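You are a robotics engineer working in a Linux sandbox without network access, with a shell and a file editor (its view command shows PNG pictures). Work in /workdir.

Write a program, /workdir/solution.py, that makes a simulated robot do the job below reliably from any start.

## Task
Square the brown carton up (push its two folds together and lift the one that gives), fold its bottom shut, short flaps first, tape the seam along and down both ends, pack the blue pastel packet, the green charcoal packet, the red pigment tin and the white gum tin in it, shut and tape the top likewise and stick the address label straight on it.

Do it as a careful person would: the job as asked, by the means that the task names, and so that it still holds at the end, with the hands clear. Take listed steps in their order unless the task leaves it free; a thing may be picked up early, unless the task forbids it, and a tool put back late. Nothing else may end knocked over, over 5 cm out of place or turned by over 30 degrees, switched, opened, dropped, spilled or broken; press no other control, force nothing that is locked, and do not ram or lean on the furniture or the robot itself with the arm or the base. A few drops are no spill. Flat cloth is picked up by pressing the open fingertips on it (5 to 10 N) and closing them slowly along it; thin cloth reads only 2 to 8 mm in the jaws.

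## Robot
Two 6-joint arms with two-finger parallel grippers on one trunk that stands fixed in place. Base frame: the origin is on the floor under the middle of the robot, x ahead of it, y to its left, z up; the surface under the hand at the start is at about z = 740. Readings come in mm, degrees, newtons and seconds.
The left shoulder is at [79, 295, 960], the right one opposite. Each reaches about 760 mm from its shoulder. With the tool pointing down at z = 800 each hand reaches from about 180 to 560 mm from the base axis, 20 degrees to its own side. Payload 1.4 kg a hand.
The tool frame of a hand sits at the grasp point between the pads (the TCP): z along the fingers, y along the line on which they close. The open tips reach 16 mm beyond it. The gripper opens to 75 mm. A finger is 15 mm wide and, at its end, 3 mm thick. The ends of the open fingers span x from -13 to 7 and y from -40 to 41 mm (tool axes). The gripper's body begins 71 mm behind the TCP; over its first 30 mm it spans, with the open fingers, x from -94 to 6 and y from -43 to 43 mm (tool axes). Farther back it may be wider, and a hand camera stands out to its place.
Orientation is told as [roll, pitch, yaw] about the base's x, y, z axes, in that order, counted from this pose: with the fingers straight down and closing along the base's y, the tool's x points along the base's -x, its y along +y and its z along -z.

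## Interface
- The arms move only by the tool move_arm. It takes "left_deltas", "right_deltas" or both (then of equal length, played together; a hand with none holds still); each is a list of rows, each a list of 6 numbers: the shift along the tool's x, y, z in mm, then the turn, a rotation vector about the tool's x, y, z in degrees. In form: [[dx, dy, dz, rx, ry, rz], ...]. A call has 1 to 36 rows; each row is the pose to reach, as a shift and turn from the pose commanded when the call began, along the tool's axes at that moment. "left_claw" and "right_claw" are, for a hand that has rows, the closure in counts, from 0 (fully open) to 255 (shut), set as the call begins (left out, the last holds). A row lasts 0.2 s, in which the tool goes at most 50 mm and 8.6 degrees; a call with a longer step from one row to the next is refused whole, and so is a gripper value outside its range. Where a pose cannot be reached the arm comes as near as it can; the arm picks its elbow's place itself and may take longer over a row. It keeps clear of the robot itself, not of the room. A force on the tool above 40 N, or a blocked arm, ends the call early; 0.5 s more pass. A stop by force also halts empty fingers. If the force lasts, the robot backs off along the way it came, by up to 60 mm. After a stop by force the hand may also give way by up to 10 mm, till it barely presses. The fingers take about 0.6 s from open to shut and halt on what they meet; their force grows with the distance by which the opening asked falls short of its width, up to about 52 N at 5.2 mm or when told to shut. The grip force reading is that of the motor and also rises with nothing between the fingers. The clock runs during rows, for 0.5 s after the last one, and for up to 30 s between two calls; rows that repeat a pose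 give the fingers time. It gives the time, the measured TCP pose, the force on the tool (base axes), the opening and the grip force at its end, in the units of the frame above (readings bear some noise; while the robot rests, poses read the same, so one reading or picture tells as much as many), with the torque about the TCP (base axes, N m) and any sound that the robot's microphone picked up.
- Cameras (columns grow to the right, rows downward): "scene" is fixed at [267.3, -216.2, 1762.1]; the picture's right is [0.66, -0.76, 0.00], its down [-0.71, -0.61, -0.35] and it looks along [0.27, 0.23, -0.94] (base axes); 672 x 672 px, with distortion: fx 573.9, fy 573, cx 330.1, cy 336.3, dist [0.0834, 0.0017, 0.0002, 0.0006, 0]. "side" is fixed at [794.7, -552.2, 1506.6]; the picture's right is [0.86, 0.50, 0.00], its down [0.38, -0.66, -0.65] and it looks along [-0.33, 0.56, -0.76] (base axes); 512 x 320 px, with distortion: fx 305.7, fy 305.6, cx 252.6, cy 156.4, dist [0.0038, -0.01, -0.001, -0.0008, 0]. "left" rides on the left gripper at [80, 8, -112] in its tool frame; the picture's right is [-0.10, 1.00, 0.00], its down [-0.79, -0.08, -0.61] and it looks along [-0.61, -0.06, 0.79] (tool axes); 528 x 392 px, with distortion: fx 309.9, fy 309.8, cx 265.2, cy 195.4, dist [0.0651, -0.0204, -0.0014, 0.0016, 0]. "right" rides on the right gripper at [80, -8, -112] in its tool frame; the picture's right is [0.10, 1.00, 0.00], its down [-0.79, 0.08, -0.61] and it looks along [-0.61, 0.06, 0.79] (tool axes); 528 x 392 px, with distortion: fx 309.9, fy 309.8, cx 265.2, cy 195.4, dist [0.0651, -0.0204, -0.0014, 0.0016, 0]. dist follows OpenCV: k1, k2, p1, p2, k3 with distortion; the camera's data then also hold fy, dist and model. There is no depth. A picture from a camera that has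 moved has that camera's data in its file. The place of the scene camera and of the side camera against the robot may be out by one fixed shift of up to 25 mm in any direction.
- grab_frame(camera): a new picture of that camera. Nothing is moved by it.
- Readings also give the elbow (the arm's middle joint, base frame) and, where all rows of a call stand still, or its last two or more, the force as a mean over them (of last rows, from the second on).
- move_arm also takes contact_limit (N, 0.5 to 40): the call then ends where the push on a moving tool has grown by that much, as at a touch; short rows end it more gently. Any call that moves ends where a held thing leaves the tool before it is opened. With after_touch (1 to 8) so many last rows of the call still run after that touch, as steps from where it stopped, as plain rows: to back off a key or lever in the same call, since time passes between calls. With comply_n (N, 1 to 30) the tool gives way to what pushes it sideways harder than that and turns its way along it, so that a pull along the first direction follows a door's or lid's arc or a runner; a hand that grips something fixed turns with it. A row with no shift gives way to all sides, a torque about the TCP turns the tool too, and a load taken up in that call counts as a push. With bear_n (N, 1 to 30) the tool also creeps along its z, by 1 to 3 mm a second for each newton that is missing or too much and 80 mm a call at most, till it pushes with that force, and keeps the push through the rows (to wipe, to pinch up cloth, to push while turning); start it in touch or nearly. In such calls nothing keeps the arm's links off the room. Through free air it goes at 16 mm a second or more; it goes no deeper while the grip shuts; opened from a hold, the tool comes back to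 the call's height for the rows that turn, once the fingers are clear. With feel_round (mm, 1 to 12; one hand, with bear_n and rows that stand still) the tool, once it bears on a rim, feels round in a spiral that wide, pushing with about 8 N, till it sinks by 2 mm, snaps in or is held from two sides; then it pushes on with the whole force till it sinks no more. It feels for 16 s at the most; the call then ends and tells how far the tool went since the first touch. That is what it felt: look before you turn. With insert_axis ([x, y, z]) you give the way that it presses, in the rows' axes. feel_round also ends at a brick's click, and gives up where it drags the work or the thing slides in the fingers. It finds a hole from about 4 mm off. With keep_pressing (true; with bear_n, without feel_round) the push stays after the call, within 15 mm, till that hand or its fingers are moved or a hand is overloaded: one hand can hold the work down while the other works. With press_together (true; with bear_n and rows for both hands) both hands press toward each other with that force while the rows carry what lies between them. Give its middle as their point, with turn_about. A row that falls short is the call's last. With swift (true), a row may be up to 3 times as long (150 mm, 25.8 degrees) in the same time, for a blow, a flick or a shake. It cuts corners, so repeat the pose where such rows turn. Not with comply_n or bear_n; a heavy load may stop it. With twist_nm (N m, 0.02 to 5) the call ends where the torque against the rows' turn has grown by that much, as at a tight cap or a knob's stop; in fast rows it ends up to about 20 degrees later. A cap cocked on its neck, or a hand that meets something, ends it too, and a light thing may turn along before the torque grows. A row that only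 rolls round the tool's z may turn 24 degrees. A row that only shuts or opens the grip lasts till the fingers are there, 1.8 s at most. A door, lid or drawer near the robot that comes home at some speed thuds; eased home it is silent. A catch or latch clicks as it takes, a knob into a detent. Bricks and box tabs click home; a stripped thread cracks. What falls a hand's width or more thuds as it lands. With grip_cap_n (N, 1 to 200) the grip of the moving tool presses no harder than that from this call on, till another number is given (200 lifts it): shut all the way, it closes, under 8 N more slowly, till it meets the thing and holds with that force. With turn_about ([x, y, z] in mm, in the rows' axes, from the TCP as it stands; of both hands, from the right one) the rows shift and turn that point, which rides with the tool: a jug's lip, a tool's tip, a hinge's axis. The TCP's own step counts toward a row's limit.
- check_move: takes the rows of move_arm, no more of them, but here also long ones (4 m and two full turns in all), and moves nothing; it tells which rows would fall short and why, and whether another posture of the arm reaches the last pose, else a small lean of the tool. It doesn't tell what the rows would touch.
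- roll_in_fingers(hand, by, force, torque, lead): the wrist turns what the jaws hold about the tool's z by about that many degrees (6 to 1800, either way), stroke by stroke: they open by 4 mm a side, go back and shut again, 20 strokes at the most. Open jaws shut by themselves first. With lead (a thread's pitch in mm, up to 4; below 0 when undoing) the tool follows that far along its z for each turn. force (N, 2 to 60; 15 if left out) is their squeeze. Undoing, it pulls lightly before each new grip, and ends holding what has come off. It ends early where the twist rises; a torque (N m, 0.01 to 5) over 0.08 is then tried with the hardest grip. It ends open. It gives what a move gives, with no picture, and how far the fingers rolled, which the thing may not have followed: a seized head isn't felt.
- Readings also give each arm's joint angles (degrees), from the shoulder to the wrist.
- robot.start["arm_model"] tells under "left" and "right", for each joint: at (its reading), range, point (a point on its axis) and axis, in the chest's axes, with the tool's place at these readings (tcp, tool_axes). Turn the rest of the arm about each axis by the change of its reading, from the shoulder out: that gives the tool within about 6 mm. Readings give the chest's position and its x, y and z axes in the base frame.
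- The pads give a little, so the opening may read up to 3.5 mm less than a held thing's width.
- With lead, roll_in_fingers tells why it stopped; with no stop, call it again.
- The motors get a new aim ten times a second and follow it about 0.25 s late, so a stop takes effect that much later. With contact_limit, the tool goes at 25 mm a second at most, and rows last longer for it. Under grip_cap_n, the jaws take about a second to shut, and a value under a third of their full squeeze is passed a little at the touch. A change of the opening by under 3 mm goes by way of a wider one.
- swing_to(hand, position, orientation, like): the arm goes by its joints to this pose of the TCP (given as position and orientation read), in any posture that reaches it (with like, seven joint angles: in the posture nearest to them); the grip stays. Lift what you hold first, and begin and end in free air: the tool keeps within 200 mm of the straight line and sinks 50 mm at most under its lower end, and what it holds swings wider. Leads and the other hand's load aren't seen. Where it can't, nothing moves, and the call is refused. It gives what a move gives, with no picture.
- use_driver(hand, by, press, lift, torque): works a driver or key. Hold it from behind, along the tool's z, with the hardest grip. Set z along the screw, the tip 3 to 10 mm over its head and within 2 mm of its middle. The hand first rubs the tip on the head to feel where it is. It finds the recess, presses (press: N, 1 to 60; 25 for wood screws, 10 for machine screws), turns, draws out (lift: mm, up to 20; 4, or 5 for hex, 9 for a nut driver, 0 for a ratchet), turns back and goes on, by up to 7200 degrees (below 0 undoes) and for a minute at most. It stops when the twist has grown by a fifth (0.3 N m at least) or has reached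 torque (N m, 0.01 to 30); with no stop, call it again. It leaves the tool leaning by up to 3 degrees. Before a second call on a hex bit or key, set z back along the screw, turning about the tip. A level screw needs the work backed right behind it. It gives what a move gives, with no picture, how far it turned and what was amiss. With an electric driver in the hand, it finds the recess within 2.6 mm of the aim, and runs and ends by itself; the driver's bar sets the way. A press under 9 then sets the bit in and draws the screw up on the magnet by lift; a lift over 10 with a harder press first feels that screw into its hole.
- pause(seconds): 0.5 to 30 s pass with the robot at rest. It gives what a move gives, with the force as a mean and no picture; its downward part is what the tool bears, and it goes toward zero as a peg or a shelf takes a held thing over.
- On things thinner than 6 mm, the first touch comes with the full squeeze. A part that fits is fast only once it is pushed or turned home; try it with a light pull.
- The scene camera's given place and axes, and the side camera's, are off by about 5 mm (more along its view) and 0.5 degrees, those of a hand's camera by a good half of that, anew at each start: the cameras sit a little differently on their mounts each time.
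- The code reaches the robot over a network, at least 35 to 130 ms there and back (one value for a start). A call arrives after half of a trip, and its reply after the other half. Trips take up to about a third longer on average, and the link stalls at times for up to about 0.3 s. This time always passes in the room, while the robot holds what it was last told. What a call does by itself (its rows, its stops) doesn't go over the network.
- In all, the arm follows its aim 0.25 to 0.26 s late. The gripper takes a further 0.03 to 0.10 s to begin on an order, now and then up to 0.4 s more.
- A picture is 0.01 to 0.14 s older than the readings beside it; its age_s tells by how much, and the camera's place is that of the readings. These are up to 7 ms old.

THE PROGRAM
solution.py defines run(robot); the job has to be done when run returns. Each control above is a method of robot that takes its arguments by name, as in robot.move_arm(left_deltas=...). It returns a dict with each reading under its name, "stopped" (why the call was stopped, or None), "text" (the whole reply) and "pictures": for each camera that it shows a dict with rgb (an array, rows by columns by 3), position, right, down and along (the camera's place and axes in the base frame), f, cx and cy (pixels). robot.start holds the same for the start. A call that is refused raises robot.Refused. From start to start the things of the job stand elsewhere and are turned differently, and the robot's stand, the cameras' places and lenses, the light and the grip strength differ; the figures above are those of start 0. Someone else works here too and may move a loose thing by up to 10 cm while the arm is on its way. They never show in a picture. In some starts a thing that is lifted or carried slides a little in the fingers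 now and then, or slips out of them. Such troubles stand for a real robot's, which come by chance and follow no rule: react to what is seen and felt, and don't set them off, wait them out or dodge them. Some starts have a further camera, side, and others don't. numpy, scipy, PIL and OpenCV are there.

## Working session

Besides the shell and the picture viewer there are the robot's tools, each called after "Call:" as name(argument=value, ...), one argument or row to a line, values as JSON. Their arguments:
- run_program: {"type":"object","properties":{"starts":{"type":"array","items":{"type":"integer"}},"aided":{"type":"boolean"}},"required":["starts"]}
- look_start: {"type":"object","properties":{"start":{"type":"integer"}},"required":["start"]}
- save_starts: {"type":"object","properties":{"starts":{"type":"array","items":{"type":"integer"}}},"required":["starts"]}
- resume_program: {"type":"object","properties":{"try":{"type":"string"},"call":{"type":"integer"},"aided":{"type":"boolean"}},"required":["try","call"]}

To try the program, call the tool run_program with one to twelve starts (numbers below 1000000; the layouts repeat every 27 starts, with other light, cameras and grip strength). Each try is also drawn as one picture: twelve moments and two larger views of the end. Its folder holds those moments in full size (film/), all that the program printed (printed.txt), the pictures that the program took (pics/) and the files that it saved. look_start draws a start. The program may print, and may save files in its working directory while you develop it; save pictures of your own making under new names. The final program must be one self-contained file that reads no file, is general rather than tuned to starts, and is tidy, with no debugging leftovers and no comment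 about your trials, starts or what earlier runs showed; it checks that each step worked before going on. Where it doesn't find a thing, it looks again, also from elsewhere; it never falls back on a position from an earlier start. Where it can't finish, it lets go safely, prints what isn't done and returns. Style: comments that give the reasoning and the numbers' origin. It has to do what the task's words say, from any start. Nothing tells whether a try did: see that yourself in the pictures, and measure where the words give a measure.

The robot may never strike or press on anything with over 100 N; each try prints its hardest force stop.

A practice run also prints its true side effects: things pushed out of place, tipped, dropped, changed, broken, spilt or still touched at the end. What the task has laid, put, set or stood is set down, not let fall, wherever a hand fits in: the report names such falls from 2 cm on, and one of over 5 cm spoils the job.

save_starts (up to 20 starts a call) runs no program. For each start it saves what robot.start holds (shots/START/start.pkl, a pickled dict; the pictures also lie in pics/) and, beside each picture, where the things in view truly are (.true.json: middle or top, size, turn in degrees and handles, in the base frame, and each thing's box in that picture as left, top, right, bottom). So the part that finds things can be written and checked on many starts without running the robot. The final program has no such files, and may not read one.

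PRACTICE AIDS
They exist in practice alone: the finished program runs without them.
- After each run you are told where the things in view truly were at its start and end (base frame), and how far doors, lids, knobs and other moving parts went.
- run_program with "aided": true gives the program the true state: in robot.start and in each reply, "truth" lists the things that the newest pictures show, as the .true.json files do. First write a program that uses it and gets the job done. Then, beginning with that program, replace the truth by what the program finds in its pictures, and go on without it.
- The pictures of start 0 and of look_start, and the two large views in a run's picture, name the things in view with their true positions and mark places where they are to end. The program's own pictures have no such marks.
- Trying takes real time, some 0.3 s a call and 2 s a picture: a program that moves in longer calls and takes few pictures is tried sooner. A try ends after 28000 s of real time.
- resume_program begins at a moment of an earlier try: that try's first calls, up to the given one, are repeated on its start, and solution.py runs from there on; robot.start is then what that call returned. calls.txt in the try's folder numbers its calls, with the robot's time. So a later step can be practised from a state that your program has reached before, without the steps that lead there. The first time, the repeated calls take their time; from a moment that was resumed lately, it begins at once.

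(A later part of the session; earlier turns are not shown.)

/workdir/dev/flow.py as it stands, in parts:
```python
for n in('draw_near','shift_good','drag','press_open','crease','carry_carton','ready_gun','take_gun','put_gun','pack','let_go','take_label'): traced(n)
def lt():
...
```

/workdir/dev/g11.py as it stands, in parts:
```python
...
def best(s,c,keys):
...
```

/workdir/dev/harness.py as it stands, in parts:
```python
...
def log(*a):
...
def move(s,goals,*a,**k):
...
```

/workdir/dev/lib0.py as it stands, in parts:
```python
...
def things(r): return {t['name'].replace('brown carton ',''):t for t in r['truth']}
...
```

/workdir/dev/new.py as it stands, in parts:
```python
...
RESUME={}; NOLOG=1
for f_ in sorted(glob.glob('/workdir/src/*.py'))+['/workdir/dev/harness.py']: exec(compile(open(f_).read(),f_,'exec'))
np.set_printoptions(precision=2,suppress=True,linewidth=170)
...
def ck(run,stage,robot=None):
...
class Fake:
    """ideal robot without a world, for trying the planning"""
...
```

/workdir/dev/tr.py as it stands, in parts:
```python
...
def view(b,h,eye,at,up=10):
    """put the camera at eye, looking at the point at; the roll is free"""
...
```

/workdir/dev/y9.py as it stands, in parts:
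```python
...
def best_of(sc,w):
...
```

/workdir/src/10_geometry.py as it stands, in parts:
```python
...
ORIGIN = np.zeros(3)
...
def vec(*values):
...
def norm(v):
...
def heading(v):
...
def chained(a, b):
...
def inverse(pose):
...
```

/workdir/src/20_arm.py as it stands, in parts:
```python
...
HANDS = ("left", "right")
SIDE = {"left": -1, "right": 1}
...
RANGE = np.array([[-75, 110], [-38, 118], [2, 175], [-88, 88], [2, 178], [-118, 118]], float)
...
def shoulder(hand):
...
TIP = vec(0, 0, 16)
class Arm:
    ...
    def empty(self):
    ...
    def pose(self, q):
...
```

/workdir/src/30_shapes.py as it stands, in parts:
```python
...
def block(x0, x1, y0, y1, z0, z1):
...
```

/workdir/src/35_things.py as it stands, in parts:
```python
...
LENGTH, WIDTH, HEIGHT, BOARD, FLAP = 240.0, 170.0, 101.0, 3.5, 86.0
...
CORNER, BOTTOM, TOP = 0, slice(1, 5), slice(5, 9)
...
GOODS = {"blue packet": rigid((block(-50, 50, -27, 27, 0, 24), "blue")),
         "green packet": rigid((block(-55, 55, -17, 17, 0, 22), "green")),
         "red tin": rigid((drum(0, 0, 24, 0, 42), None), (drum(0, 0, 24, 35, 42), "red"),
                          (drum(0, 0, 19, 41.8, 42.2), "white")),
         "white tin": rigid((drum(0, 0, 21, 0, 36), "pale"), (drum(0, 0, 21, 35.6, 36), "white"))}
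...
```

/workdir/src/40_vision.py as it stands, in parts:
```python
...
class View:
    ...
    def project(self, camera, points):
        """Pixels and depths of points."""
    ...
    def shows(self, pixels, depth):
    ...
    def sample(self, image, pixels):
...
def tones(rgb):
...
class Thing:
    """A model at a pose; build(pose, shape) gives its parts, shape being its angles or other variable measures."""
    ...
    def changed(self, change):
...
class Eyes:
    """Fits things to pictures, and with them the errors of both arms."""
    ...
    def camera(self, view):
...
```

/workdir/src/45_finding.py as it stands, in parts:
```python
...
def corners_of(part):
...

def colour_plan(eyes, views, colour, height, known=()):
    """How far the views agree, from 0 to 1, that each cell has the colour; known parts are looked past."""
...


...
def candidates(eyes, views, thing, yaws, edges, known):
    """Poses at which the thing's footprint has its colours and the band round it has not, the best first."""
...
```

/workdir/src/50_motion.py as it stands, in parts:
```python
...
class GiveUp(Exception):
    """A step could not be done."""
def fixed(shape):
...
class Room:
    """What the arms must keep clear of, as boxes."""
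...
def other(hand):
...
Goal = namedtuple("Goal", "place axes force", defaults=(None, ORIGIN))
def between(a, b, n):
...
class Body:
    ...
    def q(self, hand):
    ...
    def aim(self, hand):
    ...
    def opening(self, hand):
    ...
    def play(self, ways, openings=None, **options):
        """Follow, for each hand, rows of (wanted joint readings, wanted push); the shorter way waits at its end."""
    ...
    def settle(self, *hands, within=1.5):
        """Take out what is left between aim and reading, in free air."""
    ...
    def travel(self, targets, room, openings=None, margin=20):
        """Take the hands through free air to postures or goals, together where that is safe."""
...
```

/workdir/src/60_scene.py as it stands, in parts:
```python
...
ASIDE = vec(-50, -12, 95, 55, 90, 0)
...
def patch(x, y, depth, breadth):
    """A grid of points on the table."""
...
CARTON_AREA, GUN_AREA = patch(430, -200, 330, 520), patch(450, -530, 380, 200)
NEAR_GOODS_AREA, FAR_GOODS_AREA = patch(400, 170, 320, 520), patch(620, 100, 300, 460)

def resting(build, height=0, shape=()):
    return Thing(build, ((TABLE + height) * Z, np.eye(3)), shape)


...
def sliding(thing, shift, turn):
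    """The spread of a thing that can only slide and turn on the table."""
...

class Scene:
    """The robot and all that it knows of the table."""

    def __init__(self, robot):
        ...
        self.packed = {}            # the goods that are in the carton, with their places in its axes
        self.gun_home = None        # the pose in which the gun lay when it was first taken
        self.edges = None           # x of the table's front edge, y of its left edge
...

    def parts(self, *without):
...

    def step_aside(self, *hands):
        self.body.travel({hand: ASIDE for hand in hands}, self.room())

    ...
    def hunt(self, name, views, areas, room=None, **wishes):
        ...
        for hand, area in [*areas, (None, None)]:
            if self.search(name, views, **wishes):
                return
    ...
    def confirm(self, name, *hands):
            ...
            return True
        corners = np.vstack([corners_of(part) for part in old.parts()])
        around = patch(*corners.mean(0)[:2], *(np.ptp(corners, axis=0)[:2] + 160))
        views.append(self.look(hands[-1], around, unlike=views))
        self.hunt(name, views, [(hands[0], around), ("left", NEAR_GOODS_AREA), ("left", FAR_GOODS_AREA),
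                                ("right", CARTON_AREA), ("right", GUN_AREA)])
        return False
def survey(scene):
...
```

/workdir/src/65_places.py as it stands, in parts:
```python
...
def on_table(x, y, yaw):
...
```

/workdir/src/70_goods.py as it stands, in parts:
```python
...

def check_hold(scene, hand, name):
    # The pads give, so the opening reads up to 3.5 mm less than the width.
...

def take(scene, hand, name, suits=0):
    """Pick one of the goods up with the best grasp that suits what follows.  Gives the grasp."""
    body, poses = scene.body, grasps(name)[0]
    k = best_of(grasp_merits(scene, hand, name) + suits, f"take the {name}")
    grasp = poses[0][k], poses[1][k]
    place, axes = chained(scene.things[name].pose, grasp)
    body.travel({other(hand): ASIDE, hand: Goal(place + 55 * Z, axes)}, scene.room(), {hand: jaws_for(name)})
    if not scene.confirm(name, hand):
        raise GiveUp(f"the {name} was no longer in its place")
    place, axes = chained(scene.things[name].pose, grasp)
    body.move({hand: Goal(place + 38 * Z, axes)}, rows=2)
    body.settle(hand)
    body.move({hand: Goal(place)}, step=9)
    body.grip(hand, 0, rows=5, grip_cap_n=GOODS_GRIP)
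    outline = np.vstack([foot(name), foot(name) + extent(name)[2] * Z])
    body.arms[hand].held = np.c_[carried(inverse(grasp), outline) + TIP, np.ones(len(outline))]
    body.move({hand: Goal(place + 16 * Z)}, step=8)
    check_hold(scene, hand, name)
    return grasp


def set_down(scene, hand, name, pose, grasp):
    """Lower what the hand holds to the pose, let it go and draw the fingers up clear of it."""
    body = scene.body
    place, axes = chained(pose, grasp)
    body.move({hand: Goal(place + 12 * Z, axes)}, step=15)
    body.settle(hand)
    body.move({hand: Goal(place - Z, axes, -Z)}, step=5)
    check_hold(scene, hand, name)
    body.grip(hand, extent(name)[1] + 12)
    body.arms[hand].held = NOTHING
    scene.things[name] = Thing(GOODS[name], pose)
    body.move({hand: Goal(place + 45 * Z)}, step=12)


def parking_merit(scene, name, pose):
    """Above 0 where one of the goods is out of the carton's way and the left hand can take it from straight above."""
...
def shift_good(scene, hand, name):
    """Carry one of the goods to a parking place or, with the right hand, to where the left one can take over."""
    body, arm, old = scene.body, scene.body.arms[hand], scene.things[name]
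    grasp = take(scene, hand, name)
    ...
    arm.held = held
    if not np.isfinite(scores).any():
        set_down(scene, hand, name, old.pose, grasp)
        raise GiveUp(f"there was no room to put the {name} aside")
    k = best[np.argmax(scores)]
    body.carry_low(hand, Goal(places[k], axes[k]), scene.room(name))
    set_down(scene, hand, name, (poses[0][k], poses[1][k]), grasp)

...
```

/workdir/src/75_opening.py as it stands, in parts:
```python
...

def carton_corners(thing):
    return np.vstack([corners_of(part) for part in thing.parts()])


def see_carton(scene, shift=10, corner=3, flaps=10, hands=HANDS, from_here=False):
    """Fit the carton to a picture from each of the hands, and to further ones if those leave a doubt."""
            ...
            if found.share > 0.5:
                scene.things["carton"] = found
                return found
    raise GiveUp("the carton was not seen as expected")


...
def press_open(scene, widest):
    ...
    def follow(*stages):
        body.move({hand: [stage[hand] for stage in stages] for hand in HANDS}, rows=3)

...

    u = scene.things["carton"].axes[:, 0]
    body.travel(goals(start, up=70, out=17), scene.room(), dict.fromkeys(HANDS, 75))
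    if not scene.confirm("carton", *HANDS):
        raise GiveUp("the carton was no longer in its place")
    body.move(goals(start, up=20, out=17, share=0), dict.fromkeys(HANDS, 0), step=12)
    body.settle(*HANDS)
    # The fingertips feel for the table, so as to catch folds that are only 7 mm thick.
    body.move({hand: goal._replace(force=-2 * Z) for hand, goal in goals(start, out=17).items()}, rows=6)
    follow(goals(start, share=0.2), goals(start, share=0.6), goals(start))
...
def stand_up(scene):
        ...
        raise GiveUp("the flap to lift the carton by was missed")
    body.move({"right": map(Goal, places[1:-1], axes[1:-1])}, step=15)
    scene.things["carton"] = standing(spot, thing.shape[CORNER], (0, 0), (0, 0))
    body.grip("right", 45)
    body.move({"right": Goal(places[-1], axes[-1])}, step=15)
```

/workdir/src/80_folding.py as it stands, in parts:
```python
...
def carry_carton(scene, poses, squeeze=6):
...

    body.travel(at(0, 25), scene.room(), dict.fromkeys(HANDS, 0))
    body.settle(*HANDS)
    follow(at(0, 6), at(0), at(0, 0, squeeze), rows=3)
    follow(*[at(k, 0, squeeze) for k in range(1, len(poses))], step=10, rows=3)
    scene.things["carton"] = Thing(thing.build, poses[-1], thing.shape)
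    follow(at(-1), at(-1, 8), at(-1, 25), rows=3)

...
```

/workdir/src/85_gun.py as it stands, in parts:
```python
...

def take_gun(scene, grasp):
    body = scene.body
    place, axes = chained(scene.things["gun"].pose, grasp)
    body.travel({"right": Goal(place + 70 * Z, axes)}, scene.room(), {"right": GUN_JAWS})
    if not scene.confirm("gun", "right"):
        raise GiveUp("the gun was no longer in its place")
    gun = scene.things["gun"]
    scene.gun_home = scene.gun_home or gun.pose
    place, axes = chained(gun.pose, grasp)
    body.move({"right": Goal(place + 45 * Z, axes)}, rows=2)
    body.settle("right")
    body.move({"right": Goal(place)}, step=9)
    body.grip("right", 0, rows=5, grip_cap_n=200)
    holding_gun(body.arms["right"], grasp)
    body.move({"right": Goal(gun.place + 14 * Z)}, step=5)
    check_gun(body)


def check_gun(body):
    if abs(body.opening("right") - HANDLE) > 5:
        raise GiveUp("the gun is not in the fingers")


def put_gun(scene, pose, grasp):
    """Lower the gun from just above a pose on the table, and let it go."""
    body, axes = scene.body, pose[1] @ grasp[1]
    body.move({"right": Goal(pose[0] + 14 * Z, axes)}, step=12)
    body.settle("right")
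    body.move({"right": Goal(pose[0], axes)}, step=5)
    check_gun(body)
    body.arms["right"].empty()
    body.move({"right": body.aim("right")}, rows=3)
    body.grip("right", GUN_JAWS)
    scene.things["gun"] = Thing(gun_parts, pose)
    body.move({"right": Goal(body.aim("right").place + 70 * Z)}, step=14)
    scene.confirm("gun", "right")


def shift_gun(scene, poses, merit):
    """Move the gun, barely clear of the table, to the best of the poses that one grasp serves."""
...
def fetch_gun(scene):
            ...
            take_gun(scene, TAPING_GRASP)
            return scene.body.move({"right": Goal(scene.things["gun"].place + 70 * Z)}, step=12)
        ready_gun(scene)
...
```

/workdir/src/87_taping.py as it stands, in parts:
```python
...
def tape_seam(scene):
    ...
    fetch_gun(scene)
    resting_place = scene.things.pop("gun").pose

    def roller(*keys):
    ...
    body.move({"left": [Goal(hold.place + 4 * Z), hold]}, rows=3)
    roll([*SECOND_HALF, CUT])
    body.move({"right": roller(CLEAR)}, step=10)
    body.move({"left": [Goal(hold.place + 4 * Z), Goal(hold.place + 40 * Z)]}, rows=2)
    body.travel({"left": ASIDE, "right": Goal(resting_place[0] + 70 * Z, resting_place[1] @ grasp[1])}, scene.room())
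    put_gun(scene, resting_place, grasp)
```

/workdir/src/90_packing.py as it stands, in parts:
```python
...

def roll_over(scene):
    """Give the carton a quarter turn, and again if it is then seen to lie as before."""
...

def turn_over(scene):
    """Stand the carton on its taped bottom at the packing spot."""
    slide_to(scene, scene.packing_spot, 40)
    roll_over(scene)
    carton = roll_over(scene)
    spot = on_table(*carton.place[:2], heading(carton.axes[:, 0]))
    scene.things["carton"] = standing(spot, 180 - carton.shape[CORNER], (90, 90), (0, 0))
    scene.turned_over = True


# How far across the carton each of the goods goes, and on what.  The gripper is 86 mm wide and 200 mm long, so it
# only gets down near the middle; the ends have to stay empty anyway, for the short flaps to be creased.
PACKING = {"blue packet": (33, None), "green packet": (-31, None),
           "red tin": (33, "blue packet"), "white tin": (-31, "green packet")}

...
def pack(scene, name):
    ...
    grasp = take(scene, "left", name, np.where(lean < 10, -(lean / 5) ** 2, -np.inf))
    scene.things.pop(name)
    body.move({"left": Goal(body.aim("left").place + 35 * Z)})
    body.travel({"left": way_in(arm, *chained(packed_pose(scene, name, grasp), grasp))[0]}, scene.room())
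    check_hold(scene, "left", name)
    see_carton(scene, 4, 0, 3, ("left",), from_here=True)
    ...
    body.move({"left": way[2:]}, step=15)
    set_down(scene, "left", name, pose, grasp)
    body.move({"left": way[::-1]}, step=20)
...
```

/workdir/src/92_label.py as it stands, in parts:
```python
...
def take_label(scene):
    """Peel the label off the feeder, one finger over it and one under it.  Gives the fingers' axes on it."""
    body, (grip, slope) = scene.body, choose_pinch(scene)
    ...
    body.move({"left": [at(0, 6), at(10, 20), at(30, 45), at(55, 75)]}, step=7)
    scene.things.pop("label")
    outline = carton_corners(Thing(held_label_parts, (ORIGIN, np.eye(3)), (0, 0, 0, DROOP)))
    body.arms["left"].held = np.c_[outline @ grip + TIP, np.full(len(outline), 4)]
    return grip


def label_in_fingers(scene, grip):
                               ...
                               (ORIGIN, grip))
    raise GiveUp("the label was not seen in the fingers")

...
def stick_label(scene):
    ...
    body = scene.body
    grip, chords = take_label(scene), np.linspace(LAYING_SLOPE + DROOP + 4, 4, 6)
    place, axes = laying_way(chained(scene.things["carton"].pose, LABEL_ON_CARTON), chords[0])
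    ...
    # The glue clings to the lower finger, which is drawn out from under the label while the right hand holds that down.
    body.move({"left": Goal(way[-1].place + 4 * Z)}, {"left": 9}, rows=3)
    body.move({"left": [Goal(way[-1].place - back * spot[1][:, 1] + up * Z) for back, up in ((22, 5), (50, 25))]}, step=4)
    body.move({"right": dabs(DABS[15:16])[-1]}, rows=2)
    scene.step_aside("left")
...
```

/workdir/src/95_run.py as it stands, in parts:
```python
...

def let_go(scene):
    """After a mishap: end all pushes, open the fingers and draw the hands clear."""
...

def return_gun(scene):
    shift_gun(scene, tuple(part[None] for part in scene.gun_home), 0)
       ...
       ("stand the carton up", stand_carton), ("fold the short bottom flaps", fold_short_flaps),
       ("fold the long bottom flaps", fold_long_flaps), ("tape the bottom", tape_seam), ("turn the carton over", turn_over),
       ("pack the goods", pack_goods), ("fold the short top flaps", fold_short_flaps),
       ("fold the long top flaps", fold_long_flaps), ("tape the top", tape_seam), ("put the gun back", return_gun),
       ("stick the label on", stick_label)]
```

```bash
cd /workdir && python - <<'E'
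import re
def edit(f,*pairs):
    p='/workdir/src/'+f; s=open(p).read()
    for a,b in pairs:
        assert s.count(a)>=1,(f,a); s=s.replace(a,b)
    open(p,'w').write(s)
open('/workdir/dev/ed.py','w').write('''def edit(f,*pairs):
    p='/workdir/src/'+f; s=open(p).read()
    for a,b in pairs:
        assert s.count(a)>=1,(f,a); s=s.replace(a,b)
    open(p,'w').write(s)
def between_(f,a,b,new):
    p='/workdir/src/'+f; s=open(p).read(); i=s.index(a); j=s.index(b,i) if b else len(s); open(p,'w').write(s[:i]+new+s[j:])
''')
exec(open('/workdir/dev/ed.py').read())
edit('60_scene.py',('''        self.gun_home = None ''','''        self.in_hand = {}           # for each hand that holds a thing, the Held
        self.carton_doubts = []     # other states in which the carton may be, if the present step goes wrong
        self.gun_home = None '''),
('''class Scene:''','''# A thing in the fingers: its name, the thing as it lay before, the fingertips' pose on it and the width between them.
Held = namedtuple("Held", "name thing grasp width")


class Scene:'''),
('''    def step_aside(self, *hands):''','''    def holds(self, hand):
        # The pads give, so the opening reads up to 3.5 mm less than the width.
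        return -7 < self.body.opening(hand) - self.in_hand[hand].width < 4

    def check_hold(self, hand):
        if not self.holds(hand):
            raise GiveUp(f"the {self.in_hand[hand].name} is not in the fingers")

    def hover(self, name, hand, grasp, height):
        """Bring the open hand to so high over a grasp of a thing, till its camera agrees to within a few mm."""
        for _ in range(4):
            before = self.things[name]
            if not self.confirm(name, hand):
                raise GiveUp(f"the {name} was no longer in its place")
            place, axes = chained(self.things[name].pose, grasp)
            if norm(self.things[name].place - before.place) < 5 and self.things[name].share > 0.55:
                break
            self.body.move({hand: Goal(place + height * Z, axes)}, rows=2)
        return place, axes

    def step_aside(self, *hands):'''))
between_('70_goods.py','def check_hold','def parking_merit','''def take(scene, hand, name, suits=0):
    """Pick one of the goods up with the best grasp that suits what follows.  Gives the grasp."""
    body, poses = scene.body, grasps(name)[0]
    k = best_of(grasp_merits(scene, hand, name) + suits, f"take the {name}")
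    grasp = poses[0][k], poses[1][k]
    place, axes = chained(scene.things[name].pose, grasp)
    body.travel({other(hand): ASIDE, hand: Goal(place + 55 * Z, axes)}, scene.room(), {hand: jaws_for(name)})
    place, axes = scene.hover(name, hand, grasp, 55)
    body.move({hand: Goal(place + 38 * Z, axes)}, rows=2)
    body.settle(hand)
    body.move({hand: Goal(place)}, step=9)
    body.grip(hand, 0, rows=5, grip_cap_n=GOODS_GRIP)
    scene.in_hand[hand] = Held(name, scene.things.pop(name), grasp, extent(name)[1])
    outline = np.vstack([foot(name), foot(name) + extent(name)[2] * Z])
    body.arms[hand].held = np.c_[carried(inverse(grasp), outline) + TIP, np.ones(len(outline))]
    body.move({hand: Goal(place + 16 * Z)}, step=8)
    scene.check_hold(hand)
    return grasp


def set_down(scene, hand, pose):
    """Lower what the hand holds to the pose, let it go and draw the fingers up clear of it."""
    body, held = scene.body, scene.in_hand[hand]
    place, axes = chained(pose, held.grasp)
    body.move({hand: Goal(place + 12 * Z, axes)}, step=15)
    body.settle(hand)
    body.move({hand: Goal(place - Z, axes, -Z)}, step=5)
    scene.check_hold(hand)
    body.grip(hand, held.width + 12)
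    body.arms[hand].empty()
    scene.things[scene.in_hand.pop(hand).name] = Thing(held.thing.build, pose)
    body.move({hand: Goal(place + 45 * Z)}, step=12)


''')
edit('70_goods.py',("body, arm, old = scene.body, scene.body.arms[hand], scene.things[name]","body, arm = scene.body, scene.body.arms[hand]"),
('''    if not np.isfinite(scores).any():
        set_down(scene, hand, name, old.pose, grasp)
        raise GiveUp(f"there was no room to put the {name} aside")
    k = best[np.argmax(scores)]
''','''    k = best[best_of(scores, f"put the {name} aside")]
'''),("set_down(scene, hand, name, (poses[0][k], poses[1][k]), grasp)","set_down(scene, hand, (poses[0][k], poses[1][k]))"))
edit('90_packing.py',("    scene.things.pop(name)\n    body.move","    body.move"),('check_hold(scene, "left", name)','scene.check_hold("left")'),('set_down(scene, "left", name, pose, grasp)','set_down(scene, "left", pose)'))
between_('90_packing.py','def roll_over','# How far across','''def turn_over(scene):
    """Stand the carton on its taped bottom at the packing spot, in two quarter turns."""
    if scene.things["carton"].axes[2, 2] > 0.5:
        slide_to(scene, scene.packing_spot, 40)
    while scene.things["carton"].axes[2, 2] > -0.5:
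        carry_carton(scene, quarter_turn(scene.things["carton"], scene.packing_spot))
        see_carton(scene, 10, 0, 0)
    carton = scene.things["carton"]
    spot = on_table(*carton.place[:2], heading(carton.axes[:, 0]))
    scene.things["carton"] = standing(spot, 180 - carton.shape[CORNER], (90, 90), (0, 0))
    scene.turned_over = True


''')
edit('80_folding.py',('''    body.travel(at(0, 25), scene.room(), dict.fromkeys(HANDS, 0))
''','''    body.travel(at(0, 25), scene.room(), dict.fromkeys(HANDS, 0))
    scene.carton_doubts = [thing, Thing(thing.build, poses[-1], thing.shape)]
'''),("    scene.things[\"carton\"] = Thing(thing.build, poses[-1], thing.shape)\n","    scene.things[\"carton\"] = scene.carton_doubts[-1]\n"))
between_('85_gun.py','def take_gun','def shift_gun','''def take_gun(scene, grasp):
    body = scene.body
    place, axes = chained(scene.things["gun"].pose, grasp)
    body.travel({"right": Goal(place + 70 * Z, axes)}, scene.room(), {"right": GUN_JAWS})
    place, axes = scene.hover("gun", "right", grasp, 70)
    body.move({"right": Goal(place + 45 * Z, axes)}, rows=2)
    body.settle("right")
    body.move({"right": Goal(place)}, step=9)
    body.grip("right", 0, rows=5, grip_cap_n=200)
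    gun = scene.things.pop("gun")
    scene.gun_home, scene.in_hand["right"] = scene.gun_home or gun.pose, Held("gun", gun, grasp, HANDLE)
    holding_gun(body.arms["right"], grasp)
    body.move({"right": Goal(gun.place + 14 * Z)}, step=5)
    scene.check_hold("right")


def put_gun(scene, pose):
    """Lower the gun from just above a pose on the table, and let it go."""
    body, axes = scene.body, pose[1] @ scene.in_hand["right"].grasp[1]
    body.move({"right": Goal(pose[0] + 14 * Z, axes)}, step=12)
    body.settle("right")
    body.move({"right": Goal(pose[0], axes)}, step=5)
    scene.check_hold("right")
    body.arms["right"].empty()
    body.move({"right": body.aim("right")}, rows=3)
    body.grip("right", GUN_JAWS)
    scene.things[scene.in_hand.pop("right").name] = Thing(gun_parts, pose)
    body.move({"right": Goal(body.aim("right").place + 70 * Z)}, step=14)
    scene.confirm("gun", "right")


def put_gun_back(scene):
    """Lay the gun down again where it was taken from."""
    _, gun, grasp, _ = scene.in_hand["right"]
    scene.body.travel({"left": ASIDE, "right": Goal(gun.place + 70 * Z, gun.axes @ grasp[1])}, scene.room())
    put_gun(scene, gun.pose)


''')
edit('85_gun.py',("put_gun(scene, pose, grasp)","put_gun(scene, pose)"),('Goal(scene.things["gun"].place + 70 * Z)}, step=12)','Goal(scene.in_hand["right"].thing.place + 70 * Z)}, step=12)'))
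edit('87_taping.py',('''    resting_place = scene.things.pop("gun").pose
''',''),("    check_gun(body)\n    grasp = true_grasp(scene)\n","    scene.check_hold(\"right\")\n    grasp = true_grasp(scene)\n    scene.in_hand[\"right\"] = scene.in_hand[\"right\"]._replace(grasp=grasp)\n"),
('''    roll([*SECOND_HALF, CUT])
''','''    roll(SECOND_HALF)
    for lean in (CUT.lean, CUT.lean - 10, CUT.lean - 20):
        if "snap" not in body.heard:
            roll([CUT._replace(lean=lean)])
'''),
('''    body.travel({"left": ASIDE, "right": Goal(resting_place[0] + 70 * Z, resting_place[1] @ grasp[1])}, scene.room())
    put_gun(scene, resting_place, grasp)
''','''    put_gun_back(scene)


def tape_shows(scene, hand):
    """Whether tape lies along that hand's half of the seam and down its end: it is more orange than the board beside it."""
    carton, s, views, shares = scene.things["carton"], SIDE[hand], [], []
    top = vec(*[(s * along, 0, HEIGHT / 2 + BOARD) for along in range(5, 116, 10)])
    end = vec(*[(s * (LENGTH / 2 + BOARD), 0, HEIGHT / 2 - down) for down in range(6, 27, 4)])
    scene.step_aside(other(hand))
    for _ in range(3):
        views.append(view := scene.look(hand, carried(carton.pose, np.vstack([top[::5], end])), distances=(220, 360), unlike=views))
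        found = scene.eyes.fit(carton, [view], sliding(carton, 4, 2))
        shares = []
        for points in (top, end):
            pixels, depth = view.project(scene.eyes.camera(view), carried(found.pose, points[:, None] + np.outer((-45, -8, 8, 45), Y)))
            warm, seen = tones(view.sample(view.image, pixels)[..., :3])[1], view.shows(pixels, depth).all(1)
            shares.append((warm[:, 1:3].min(1) - warm[:, ::3].mean(1))[seen])
        log("tape", hand, found.share, *[x.round(2).tolist() for x in shares])
        if all(len(x) > 3 and np.mean(x > 0.1) > 0.7 for x in shares):
            return True
    return False
'''))
edit('75_opening.py',('''    u = scene.things["carton"].axes[:, 0]
''','''    u = scene.things["carton"].axes[:, 0]
    scene.carton_doubts = [scene.things["carton"].changed(np.r_[share * SLIDE * u, 0, 0, 0, corner - start, np.zeros(8)])
                           for corner, share in ((0, 0), (25, 0), (55, 0), (85, 0.8))]
'''),
('''    body.move({"right": map(Goal, places[1:-1], axes[1:-1])}, step=15)
    scene.things["carton"] = standing(spot, thing.shape[CORNER], (0, 0), (0, 0))
''','''    scene.carton_doubts = [thing, standing(spot, thing.shape[CORNER], (0, 0), (0, 0))]
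    body.move({"right": map(Goal, places[1:-1], axes[1:-1])}, step=15)
    scene.things["carton"] = scene.carton_doubts[-1]
'''),
('''                scene.things["carton"] = found
                return found
    raise GiveUp("the carton was not seen as expected")
''','''                scene.things["carton"], scene.carton_doubts = found, []
                return found
    raise GiveUp("the carton was not seen as expected")


def find_carton(scene):
    """Find the carton anew after a mishap, in whichever of its possible states fits best."""
    guesses, views = [scene.things["carton"], *scene.carton_doubts], []
    points = np.vstack([outline_of(guess) for guess in guesses])
    low, high = points.min(0) - 50, points.max(0) + 30
    room = Room([*scene.parts("carton"), fixed(block(*np.c_[low, high].ravel()))])
    for hand in 2 * HANDS:
        scene.step_aside(other(hand))
        for _ in range(2):
            views.append(scene.look(hand, points[::len(points) // 24], room, distances=(350, 520), unlike=views))
        fits = []
        for guess in guesses:
            spread = np.r_[20, 20, 0, 0, 0, 8, 10, np.zeros(4), np.full(4, 15 * (guess.build is carton_parts))]
            nearby = next(candidates(scene.eyes, views, guess, np.arange(-32, 33, 8), scene.edges, scene.parts("carton")))[0]
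            fits += [scene.eyes.fit(start, views, spread) for start in (guess, nearby)]
        found = max(fits, key=lambda fit: fit.share)
        if found.share > 0.5 and len(views) > 2:
            scene.things["carton"], scene.carton_doubts = found, []
            return
    raise GiveUp("the carton was not found")
'''),
('''def carton_corners(thing):
    return np.vstack([corners_of(part) for part in thing.parts()])


''',''))
edit('45_finding.py',('''def colour_plan''','''def outline_of(thing):
    return np.vstack([corners_of(part) for part in thing.parts()])


def colour_plan'''))
import glob
for f in glob.glob('/workdir/src/*.py'):
    s=open(f).read(); open(f,'w').write(s.replace('carton_corners','outline_of').replace('np.vstack([corners_of(part) for part in old.parts()])','outline_of(old)'))
edit('92_label.py',('''    scene.things.pop("label")
''','''    scene.in_hand["left"] = Held("label", scene.things.pop("label"), (ORIGIN, grip), 0)
'''),('''np.full(len(outline), 4)]
    return grip
''','''np.full(len(outline), 4)]
'''),("  Gives the fingers' axes on it.",""),
('''    grip, chords = take_label(scene), np.linspace''','''    if "left" not in scene.in_hand:
        take_label(scene)
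    grip, chords = scene.in_hand["left"].grasp[1], np.linspace'''),
('''    body.move({"left": Goal(way[-1].place + 4 * Z)}, {"left": 9}, rows=3)
''','''    body.move({"left": Goal(way[-1].place + 4 * Z)}, {"left": 9}, rows=3)
    del scene.in_hand["left"]
'''),
('''    raise GiveUp("the label was not seen in the fingers")''','''    scene.body.arms["left"].empty()
    scene.things["label"] = scene.in_hand.pop("left").thing
    raise GiveUp("the label was not seen in the fingers")'''))
between_('95_run.py','def let_go','def return_gun','''def draw_back(scene):
    """End all pushes and raise the hands off the work; turning the shoulders up is possible from any posture."""
    body = scene.body
    body.move({hand: Goal(*body.pose(hand)) for hand in HANDS}, rows=2)
    for hand in HANDS:
        if hand not in scene.in_hand:
            body.grip(hand, body.opening(hand) + 15)
    body.play({hand: (between(body.q(hand), body.q(hand) - vec(0, 16, -4, 0, 0, 0), 8).clip(*RANGE.T), np.zeros((8, 3)))
               for hand in HANDS})


def recover(scene):
    """After a mishap: put back what the hands still hold, and find what they have lost or may have moved."""
    lost = {hand: (scene.in_hand.pop(hand), scene.body.pose(hand)[0]) for hand in list(scene.in_hand) if not scene.holds(hand)}
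    for hand in lost:
        scene.body.arms[hand].empty()
    draw_back(scene)
    for hand, held in list(scene.in_hand.items()):
        if held.name == "gun":
            put_gun_back(scene)
        elif held.name in GOODS:
            place, axes = chained(held.thing.pose, held.grasp)
            scene.body.travel({hand: Goal(place + 55 * Z, axes)}, scene.room())
            set_down(scene, hand, held.thing.pose)
    if scene.carton_doubts:
        find_carton(scene)
    for hand, (held, place) in lost.items():
        areas = [(hand, patch(*spot[:2], 250, 250)) for spot in (place, held.thing.place, place)]
        scene.body.grip(hand, 75)
        scene.hunt(held.name, [], areas + WHOLE_TABLE)


def attempt(scene, step, *details):
    """Do a step, and again after a mishap."""
    for tries_left in (3, 2, 1, 0):
        try:
            return step(scene, *details)
        except GiveUp as mishap:
            if not tries_left:
                raise
            print(f"{mishap}; trying again")
            recover(scene)


def find_everything(scene):
    survey(scene)
    choose_places(scene)


def clear_the_table(scene):
    for name in sorted(GOODS, key=lambda name: norm(scene.things[name].place - shoulder("left"))):
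        attempt(scene, park, name)


def square_up(scene):
    if scene.things["carton"].shape[CORNER] < 10:
        lay_out(scene)
    if scene.things["carton"].shape[CORNER] < 82:
        press_open(scene, 142)
        if see_carton(scene, 15, 8, 0).shape[CORNER] < 82:
            raise GiveUp("the carton sprang back")


def stand_carton(scene):
    if scene.things["carton"].build is lying_carton_parts:
        stand_up(scene)
        see_carton(scene, 15)


def fold_flaps(scene, creasing, least):
    crease(scene, creasing)
    if see_carton(scene).shape[TOP][list(creasing.flaps.values())].min() < least:
        raise GiveUp("a flap sprang back")


def fold_short_flaps(scene):
    slide_to(scene, scene.folding_spot, 100 if scene.turned_over else 45)
    fold_flaps(scene, SHORT, 70)


def fold_long_flaps(scene):
    slide_to(scene, scene.taping_spots["top" if scene.turned_over else "bottom"], 20)
    fold_flaps(scene, LONG, 35)


def tape_shut(scene):
    tape_seam(scene)
    flaps = see_carton(scene, flaps=4).shape[TOP]
    if flaps[::2].min() < 82 or not all(tape_shows(scene, hand) for hand in HANDS):
        log("NO TAPE", flaps)
    scene.things["carton"].shape[TOP] = 90


def pack_goods(scene):
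    for name in GOODS:
        if name not in scene.packed:
            slide_to(scene, scene.packing_spot, 25 if scene.packed else 15)
            attempt(scene, pack, name)


''')
edit('95_run.py',('tape_seam), ("turn','tape_shut), ("turn'),('top", tape_seam)','top", tape_shut)'))
edit('60_scene.py',('''        self.hunt(name, views, [(hands[0], around), ("left", NEAR_GOODS_AREA), ("left", FAR_GOODS_AREA),
                                ("right", CARTON_AREA), ("right", GUN_AREA)])''','''        self.hunt(name, views, [(hands[0], around), *WHOLE_TABLE])'''),
('''

def resting(''','''WHOLE_TABLE = [("left", NEAR_GOODS_AREA), ("left", FAR_GOODS_AREA), ("right", CARTON_AREA), ("right", GUN_AREA)]


def resting('''),("            if self.search(name, views, **wishes):","            if views and self.search(name, views, **wishes):"))
edit('80_folding.py',('''    body.settle(*HANDS)
    follow(at(first, gap=5), rows=3)''','''    body.settle(*HANDS)
    scene.carton_doubts = [folded(scene.things["carton"], creasing, angle) for angle in (0, 50, 95)]
    follow(at(first, gap=5), rows=3)'''))
E
grep -n "NEAR_GOODS_AREA, FAR" -A4 src/60_scene.py | head; sed -i "s/'let_go'/'recover','find_carton'/" dev/flow.py
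cat > dev/g8.py <<'E'
__name__='x'; exec(open('/workdir/dev/l2.py').read())
# whole job on an ideal robot
def fit(s,t,*a,**k): t.share=1; return t
Eyes.fit=fit; Scene.picture=lambda s,h:s.first_views[h]; Scene.holds=lambda s,h:True; log=lambda *a:None
def dry(k,run):
    f=Fake(k); s=ck(run,'00',f)
    for h in HANDS: f.cmd[h]=s.body.drives[h].sent
    f.r=dict(s.body.reply); s.in_hand={}; s.carton_doubts=[]
    global stand_up; _m=Fake.move_arm
    def mv(s,**k):
        r=_m(s,**k)
        for h in HANDS: r[h+'_opening']=max(r[h+'_opening'],2)
        return r
    Fake.move_arm=mv
    for name,step in JOB[1:]:
        t=time.time(); attempt(s,step); print(name,round(f.t),round(time.time()-t),end='; ')
    return s
s=dry(0,'056_start0'); s.carton_doubts=[s.things['carton']]; recover(s)
E
python dev/g8.py
```

```text
19:NEAR_GOODS_AREA, FAR_GOODS_AREA = patch(400, 170, 320, 520), patch(620, 100, 300, 460)
20-WHOLE_TABLE = [("left", NEAR_GOODS_AREA), ("left", FAR_GOODS_AREA), ("right", CARTON_AREA), ("right", GUN_AREA)]
21-
22-
23-def resting(build, height=0, shape=()):
--
172:                        ("left", [NEAR_GOODS_AREA, FAR_GOODS_AREA] * 2 + [CARTON_AREA] * 4)):
173-        scene.body.travel({other(hand): ASIDE}, UNKNOWN_ROOM)
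174-        for area in areas:
175-            views.append(scene.look(hand, area, UNKNOWN_ROOM, distances=(330, 520), unlike=views))
clear the table 101 2; square the carton up 142 0; stand the carton up 167 0; fold the short bottom flaps 201 3; fold the long bottom flaps 257 3; tape the bottom 412 3; turn the carton over 492 2; pack the goods 615 1; fold the short top flaps 650 3; fold the long top flaps 707 2; tape the top 825 2; put the gun back 849 0; stick the label on 991 2; 
```

```bash
cd /workdir && ls && wc -l src/* && cat mk.sh && cat dev/flow.py && cat src/95_run.py
```

```text
build.py
dev
lg.sh
lg2.sh
mk.py
mk.sh
mont.py
pics
pt.sh
runs
shots
showlog.py
solution.py
src
start0
tab.py
v
    10 src/00_head.py
    96 src/10_geometry.py
   160 src/20_arm.py
    42 src/30_shapes.py
    71 src/35_things.py
   305 src/40_vision.py
    67 src/45_finding.py
   355 src/50_motion.py
    58 src/55_choosing.py
   195 src/60_scene.py
    58 src/65_places.py
   193 src/70_goods.py
   166 src/75_opening.py
   132 src/80_folding.py
   128 src/85_gun.py
   133 src/87_taping.py
    63 src/90_packing.py
   159 src/92_label.py
   114 src/95_run.py
  2505 total
#!/bin/bash
# mk.sh 'main body' [RUN:stage...]
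b="$1"; shift; (cat dev/flow.py; printf 'def main(scene):\n    s=scene; %s\n' "$b") > dev/x.py; python build.py dev/x.py "$@"
for n in('draw_near','shift_good','drag','press_open','crease','carry_carton','ready_gun','take_gun','put_gun','pack','recover','find_carton','take_label'): traced(n)
def lt():
    t=TRUTH.get('address label'); c,R,_=ctruth()
    if not t or c is None: return None
    U=rz(heading(R[:,0])); return 'label',I((t['centre']-c)@U),'yaw',round(wrap(t['yaw']-heading(R[:,0]),180)),'tilt',t['tilt'],t['foot_top_z'],round(NOW[0]-t['t'])
def stages(scene,upto=99):
    for k,(name,f) in enumerate(JOB[:upto]):
        if k>=getattr(scene,'done',0):
            attempt(scene,f); scene.done=k+1; checkpoint(scene,'%02d'%k); pr(scene.body,name,[])
    log(lt())


# ---------------------------------------------------------------- the job

def draw_back(scene):
    """End all pushes and raise the hands off the work; turning the shoulders up is possible from any posture."""
    body = scene.body
    body.move({hand: Goal(*body.pose(hand)) for hand in HANDS}, rows=2)
    for hand in HANDS:
        if hand not in scene.in_hand:
            body.grip(hand, body.opening(hand) + 15)
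    body.play({hand: (between(body.q(hand), body.q(hand) - vec(0, 16, -4, 0, 0, 0), 8).clip(*RANGE.T), np.zeros((8, 3)))
               for hand in HANDS})


def recover(scene):
    """After a mishap: put back what the hands still hold, and find what they have lost or may have moved."""
    lost = {hand: (scene.in_hand.pop(hand), scene.body.pose(hand)[0]) for hand in list(scene.in_hand) if not scene.holds(hand)}
    for hand in lost:
        scene.body.arms[hand].empty()
    draw_back(scene)
    for hand, held in list(scene.in_hand.items()):
        if held.name == "gun":
            put_gun_back(scene)
        elif held.name in GOODS:
            place, axes = chained(held.thing.pose, held.grasp)
            scene.body.travel({hand: Goal(place + 55 * Z, axes)}, scene.room())
            set_down(scene, hand, held.thing.pose)
    if scene.carton_doubts:
        find_carton(scene)
    for hand, (held, place) in lost.items():
        areas = [(hand, patch(*spot[:2], 250, 250)) for spot in (place, held.thing.place, place)]
        scene.body.grip(hand, 75)
        scene.hunt(held.name, [], areas + WHOLE_TABLE)


def attempt(scene, step, *details):
    """Do a step, and again after a mishap."""
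    for tries_left in (3, 2, 1, 0):
        try:
            return step(scene, *details)
        except GiveUp as mishap:
            if not tries_left:
                raise
            print(f"{mishap}; trying again")
            recover(scene)


def find_everything(scene):
    survey(scene)
    choose_places(scene)


def clear_the_table(scene):
    for name in sorted(GOODS, key=lambda name: norm(scene.things[name].place - shoulder("left"))):
        attempt(scene, park, name)


def square_up(scene):
    if scene.things["carton"].shape[CORNER] < 10:
        lay_out(scene)
    if scene.things["carton"].shape[CORNER] < 82:
        press_open(scene, 142)
        if see_carton(scene, 15, 8, 0).shape[CORNER] < 82:
            raise GiveUp("the carton sprang back")


def stand_carton(scene):
    if scene.things["carton"].build is lying_carton_parts:
        stand_up(scene)
        see_carton(scene, 15)


def fold_flaps(scene, creasing, least):
    crease(scene, creasing)
    if see_carton(scene).shape[TOP][list(creasing.flaps.values())].min() < least:
        raise GiveUp("a flap sprang back")


def fold_short_flaps(scene):
    slide_to(scene, scene.folding_spot, 100 if scene.turned_over else 45)
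    fold_flaps(scene, SHORT, 70)


def fold_long_flaps(scene):
    slide_to(scene, scene.taping_spots["top" if scene.turned_over else "bottom"], 20)
    fold_flaps(scene, LONG, 35)


def tape_shut(scene):
    tape_seam(scene)
    flaps = see_carton(scene, flaps=4).shape[TOP]
    if flaps[::2].min() < 82 or not all(tape_shows(scene, hand) for hand in HANDS):
        log("NO TAPE", flaps)
    scene.things["carton"].shape[TOP] = 90


def pack_goods(scene):
    for name in GOODS:
        if name not in scene.packed:
            slide_to(scene, scene.packing_spot, 25 if scene.packed else 15)
            attempt(scene, pack, name)


def return_gun(scene):
    shift_gun(scene, tuple(part[None] for part in scene.gun_home), 0)


JOB = [("find the things", find_everything), ("clear the table", clear_the_table), ("square the carton up", square_up),
       ("stand the carton up", stand_carton), ("fold the short bottom flaps", fold_short_flaps),
       ("fold the long bottom flaps", fold_long_flaps), ("tape the bottom", tape_shut), ("turn the carton over", turn_over),
       ("pack the goods", pack_goods), ("fold the short top flaps", fold_short_flaps),
       ("fold the long top flaps", fold_long_flaps), ("tape the top", tape_shut), ("put the gun back", return_gun),
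       ("stick the label on", stick_label)]
```

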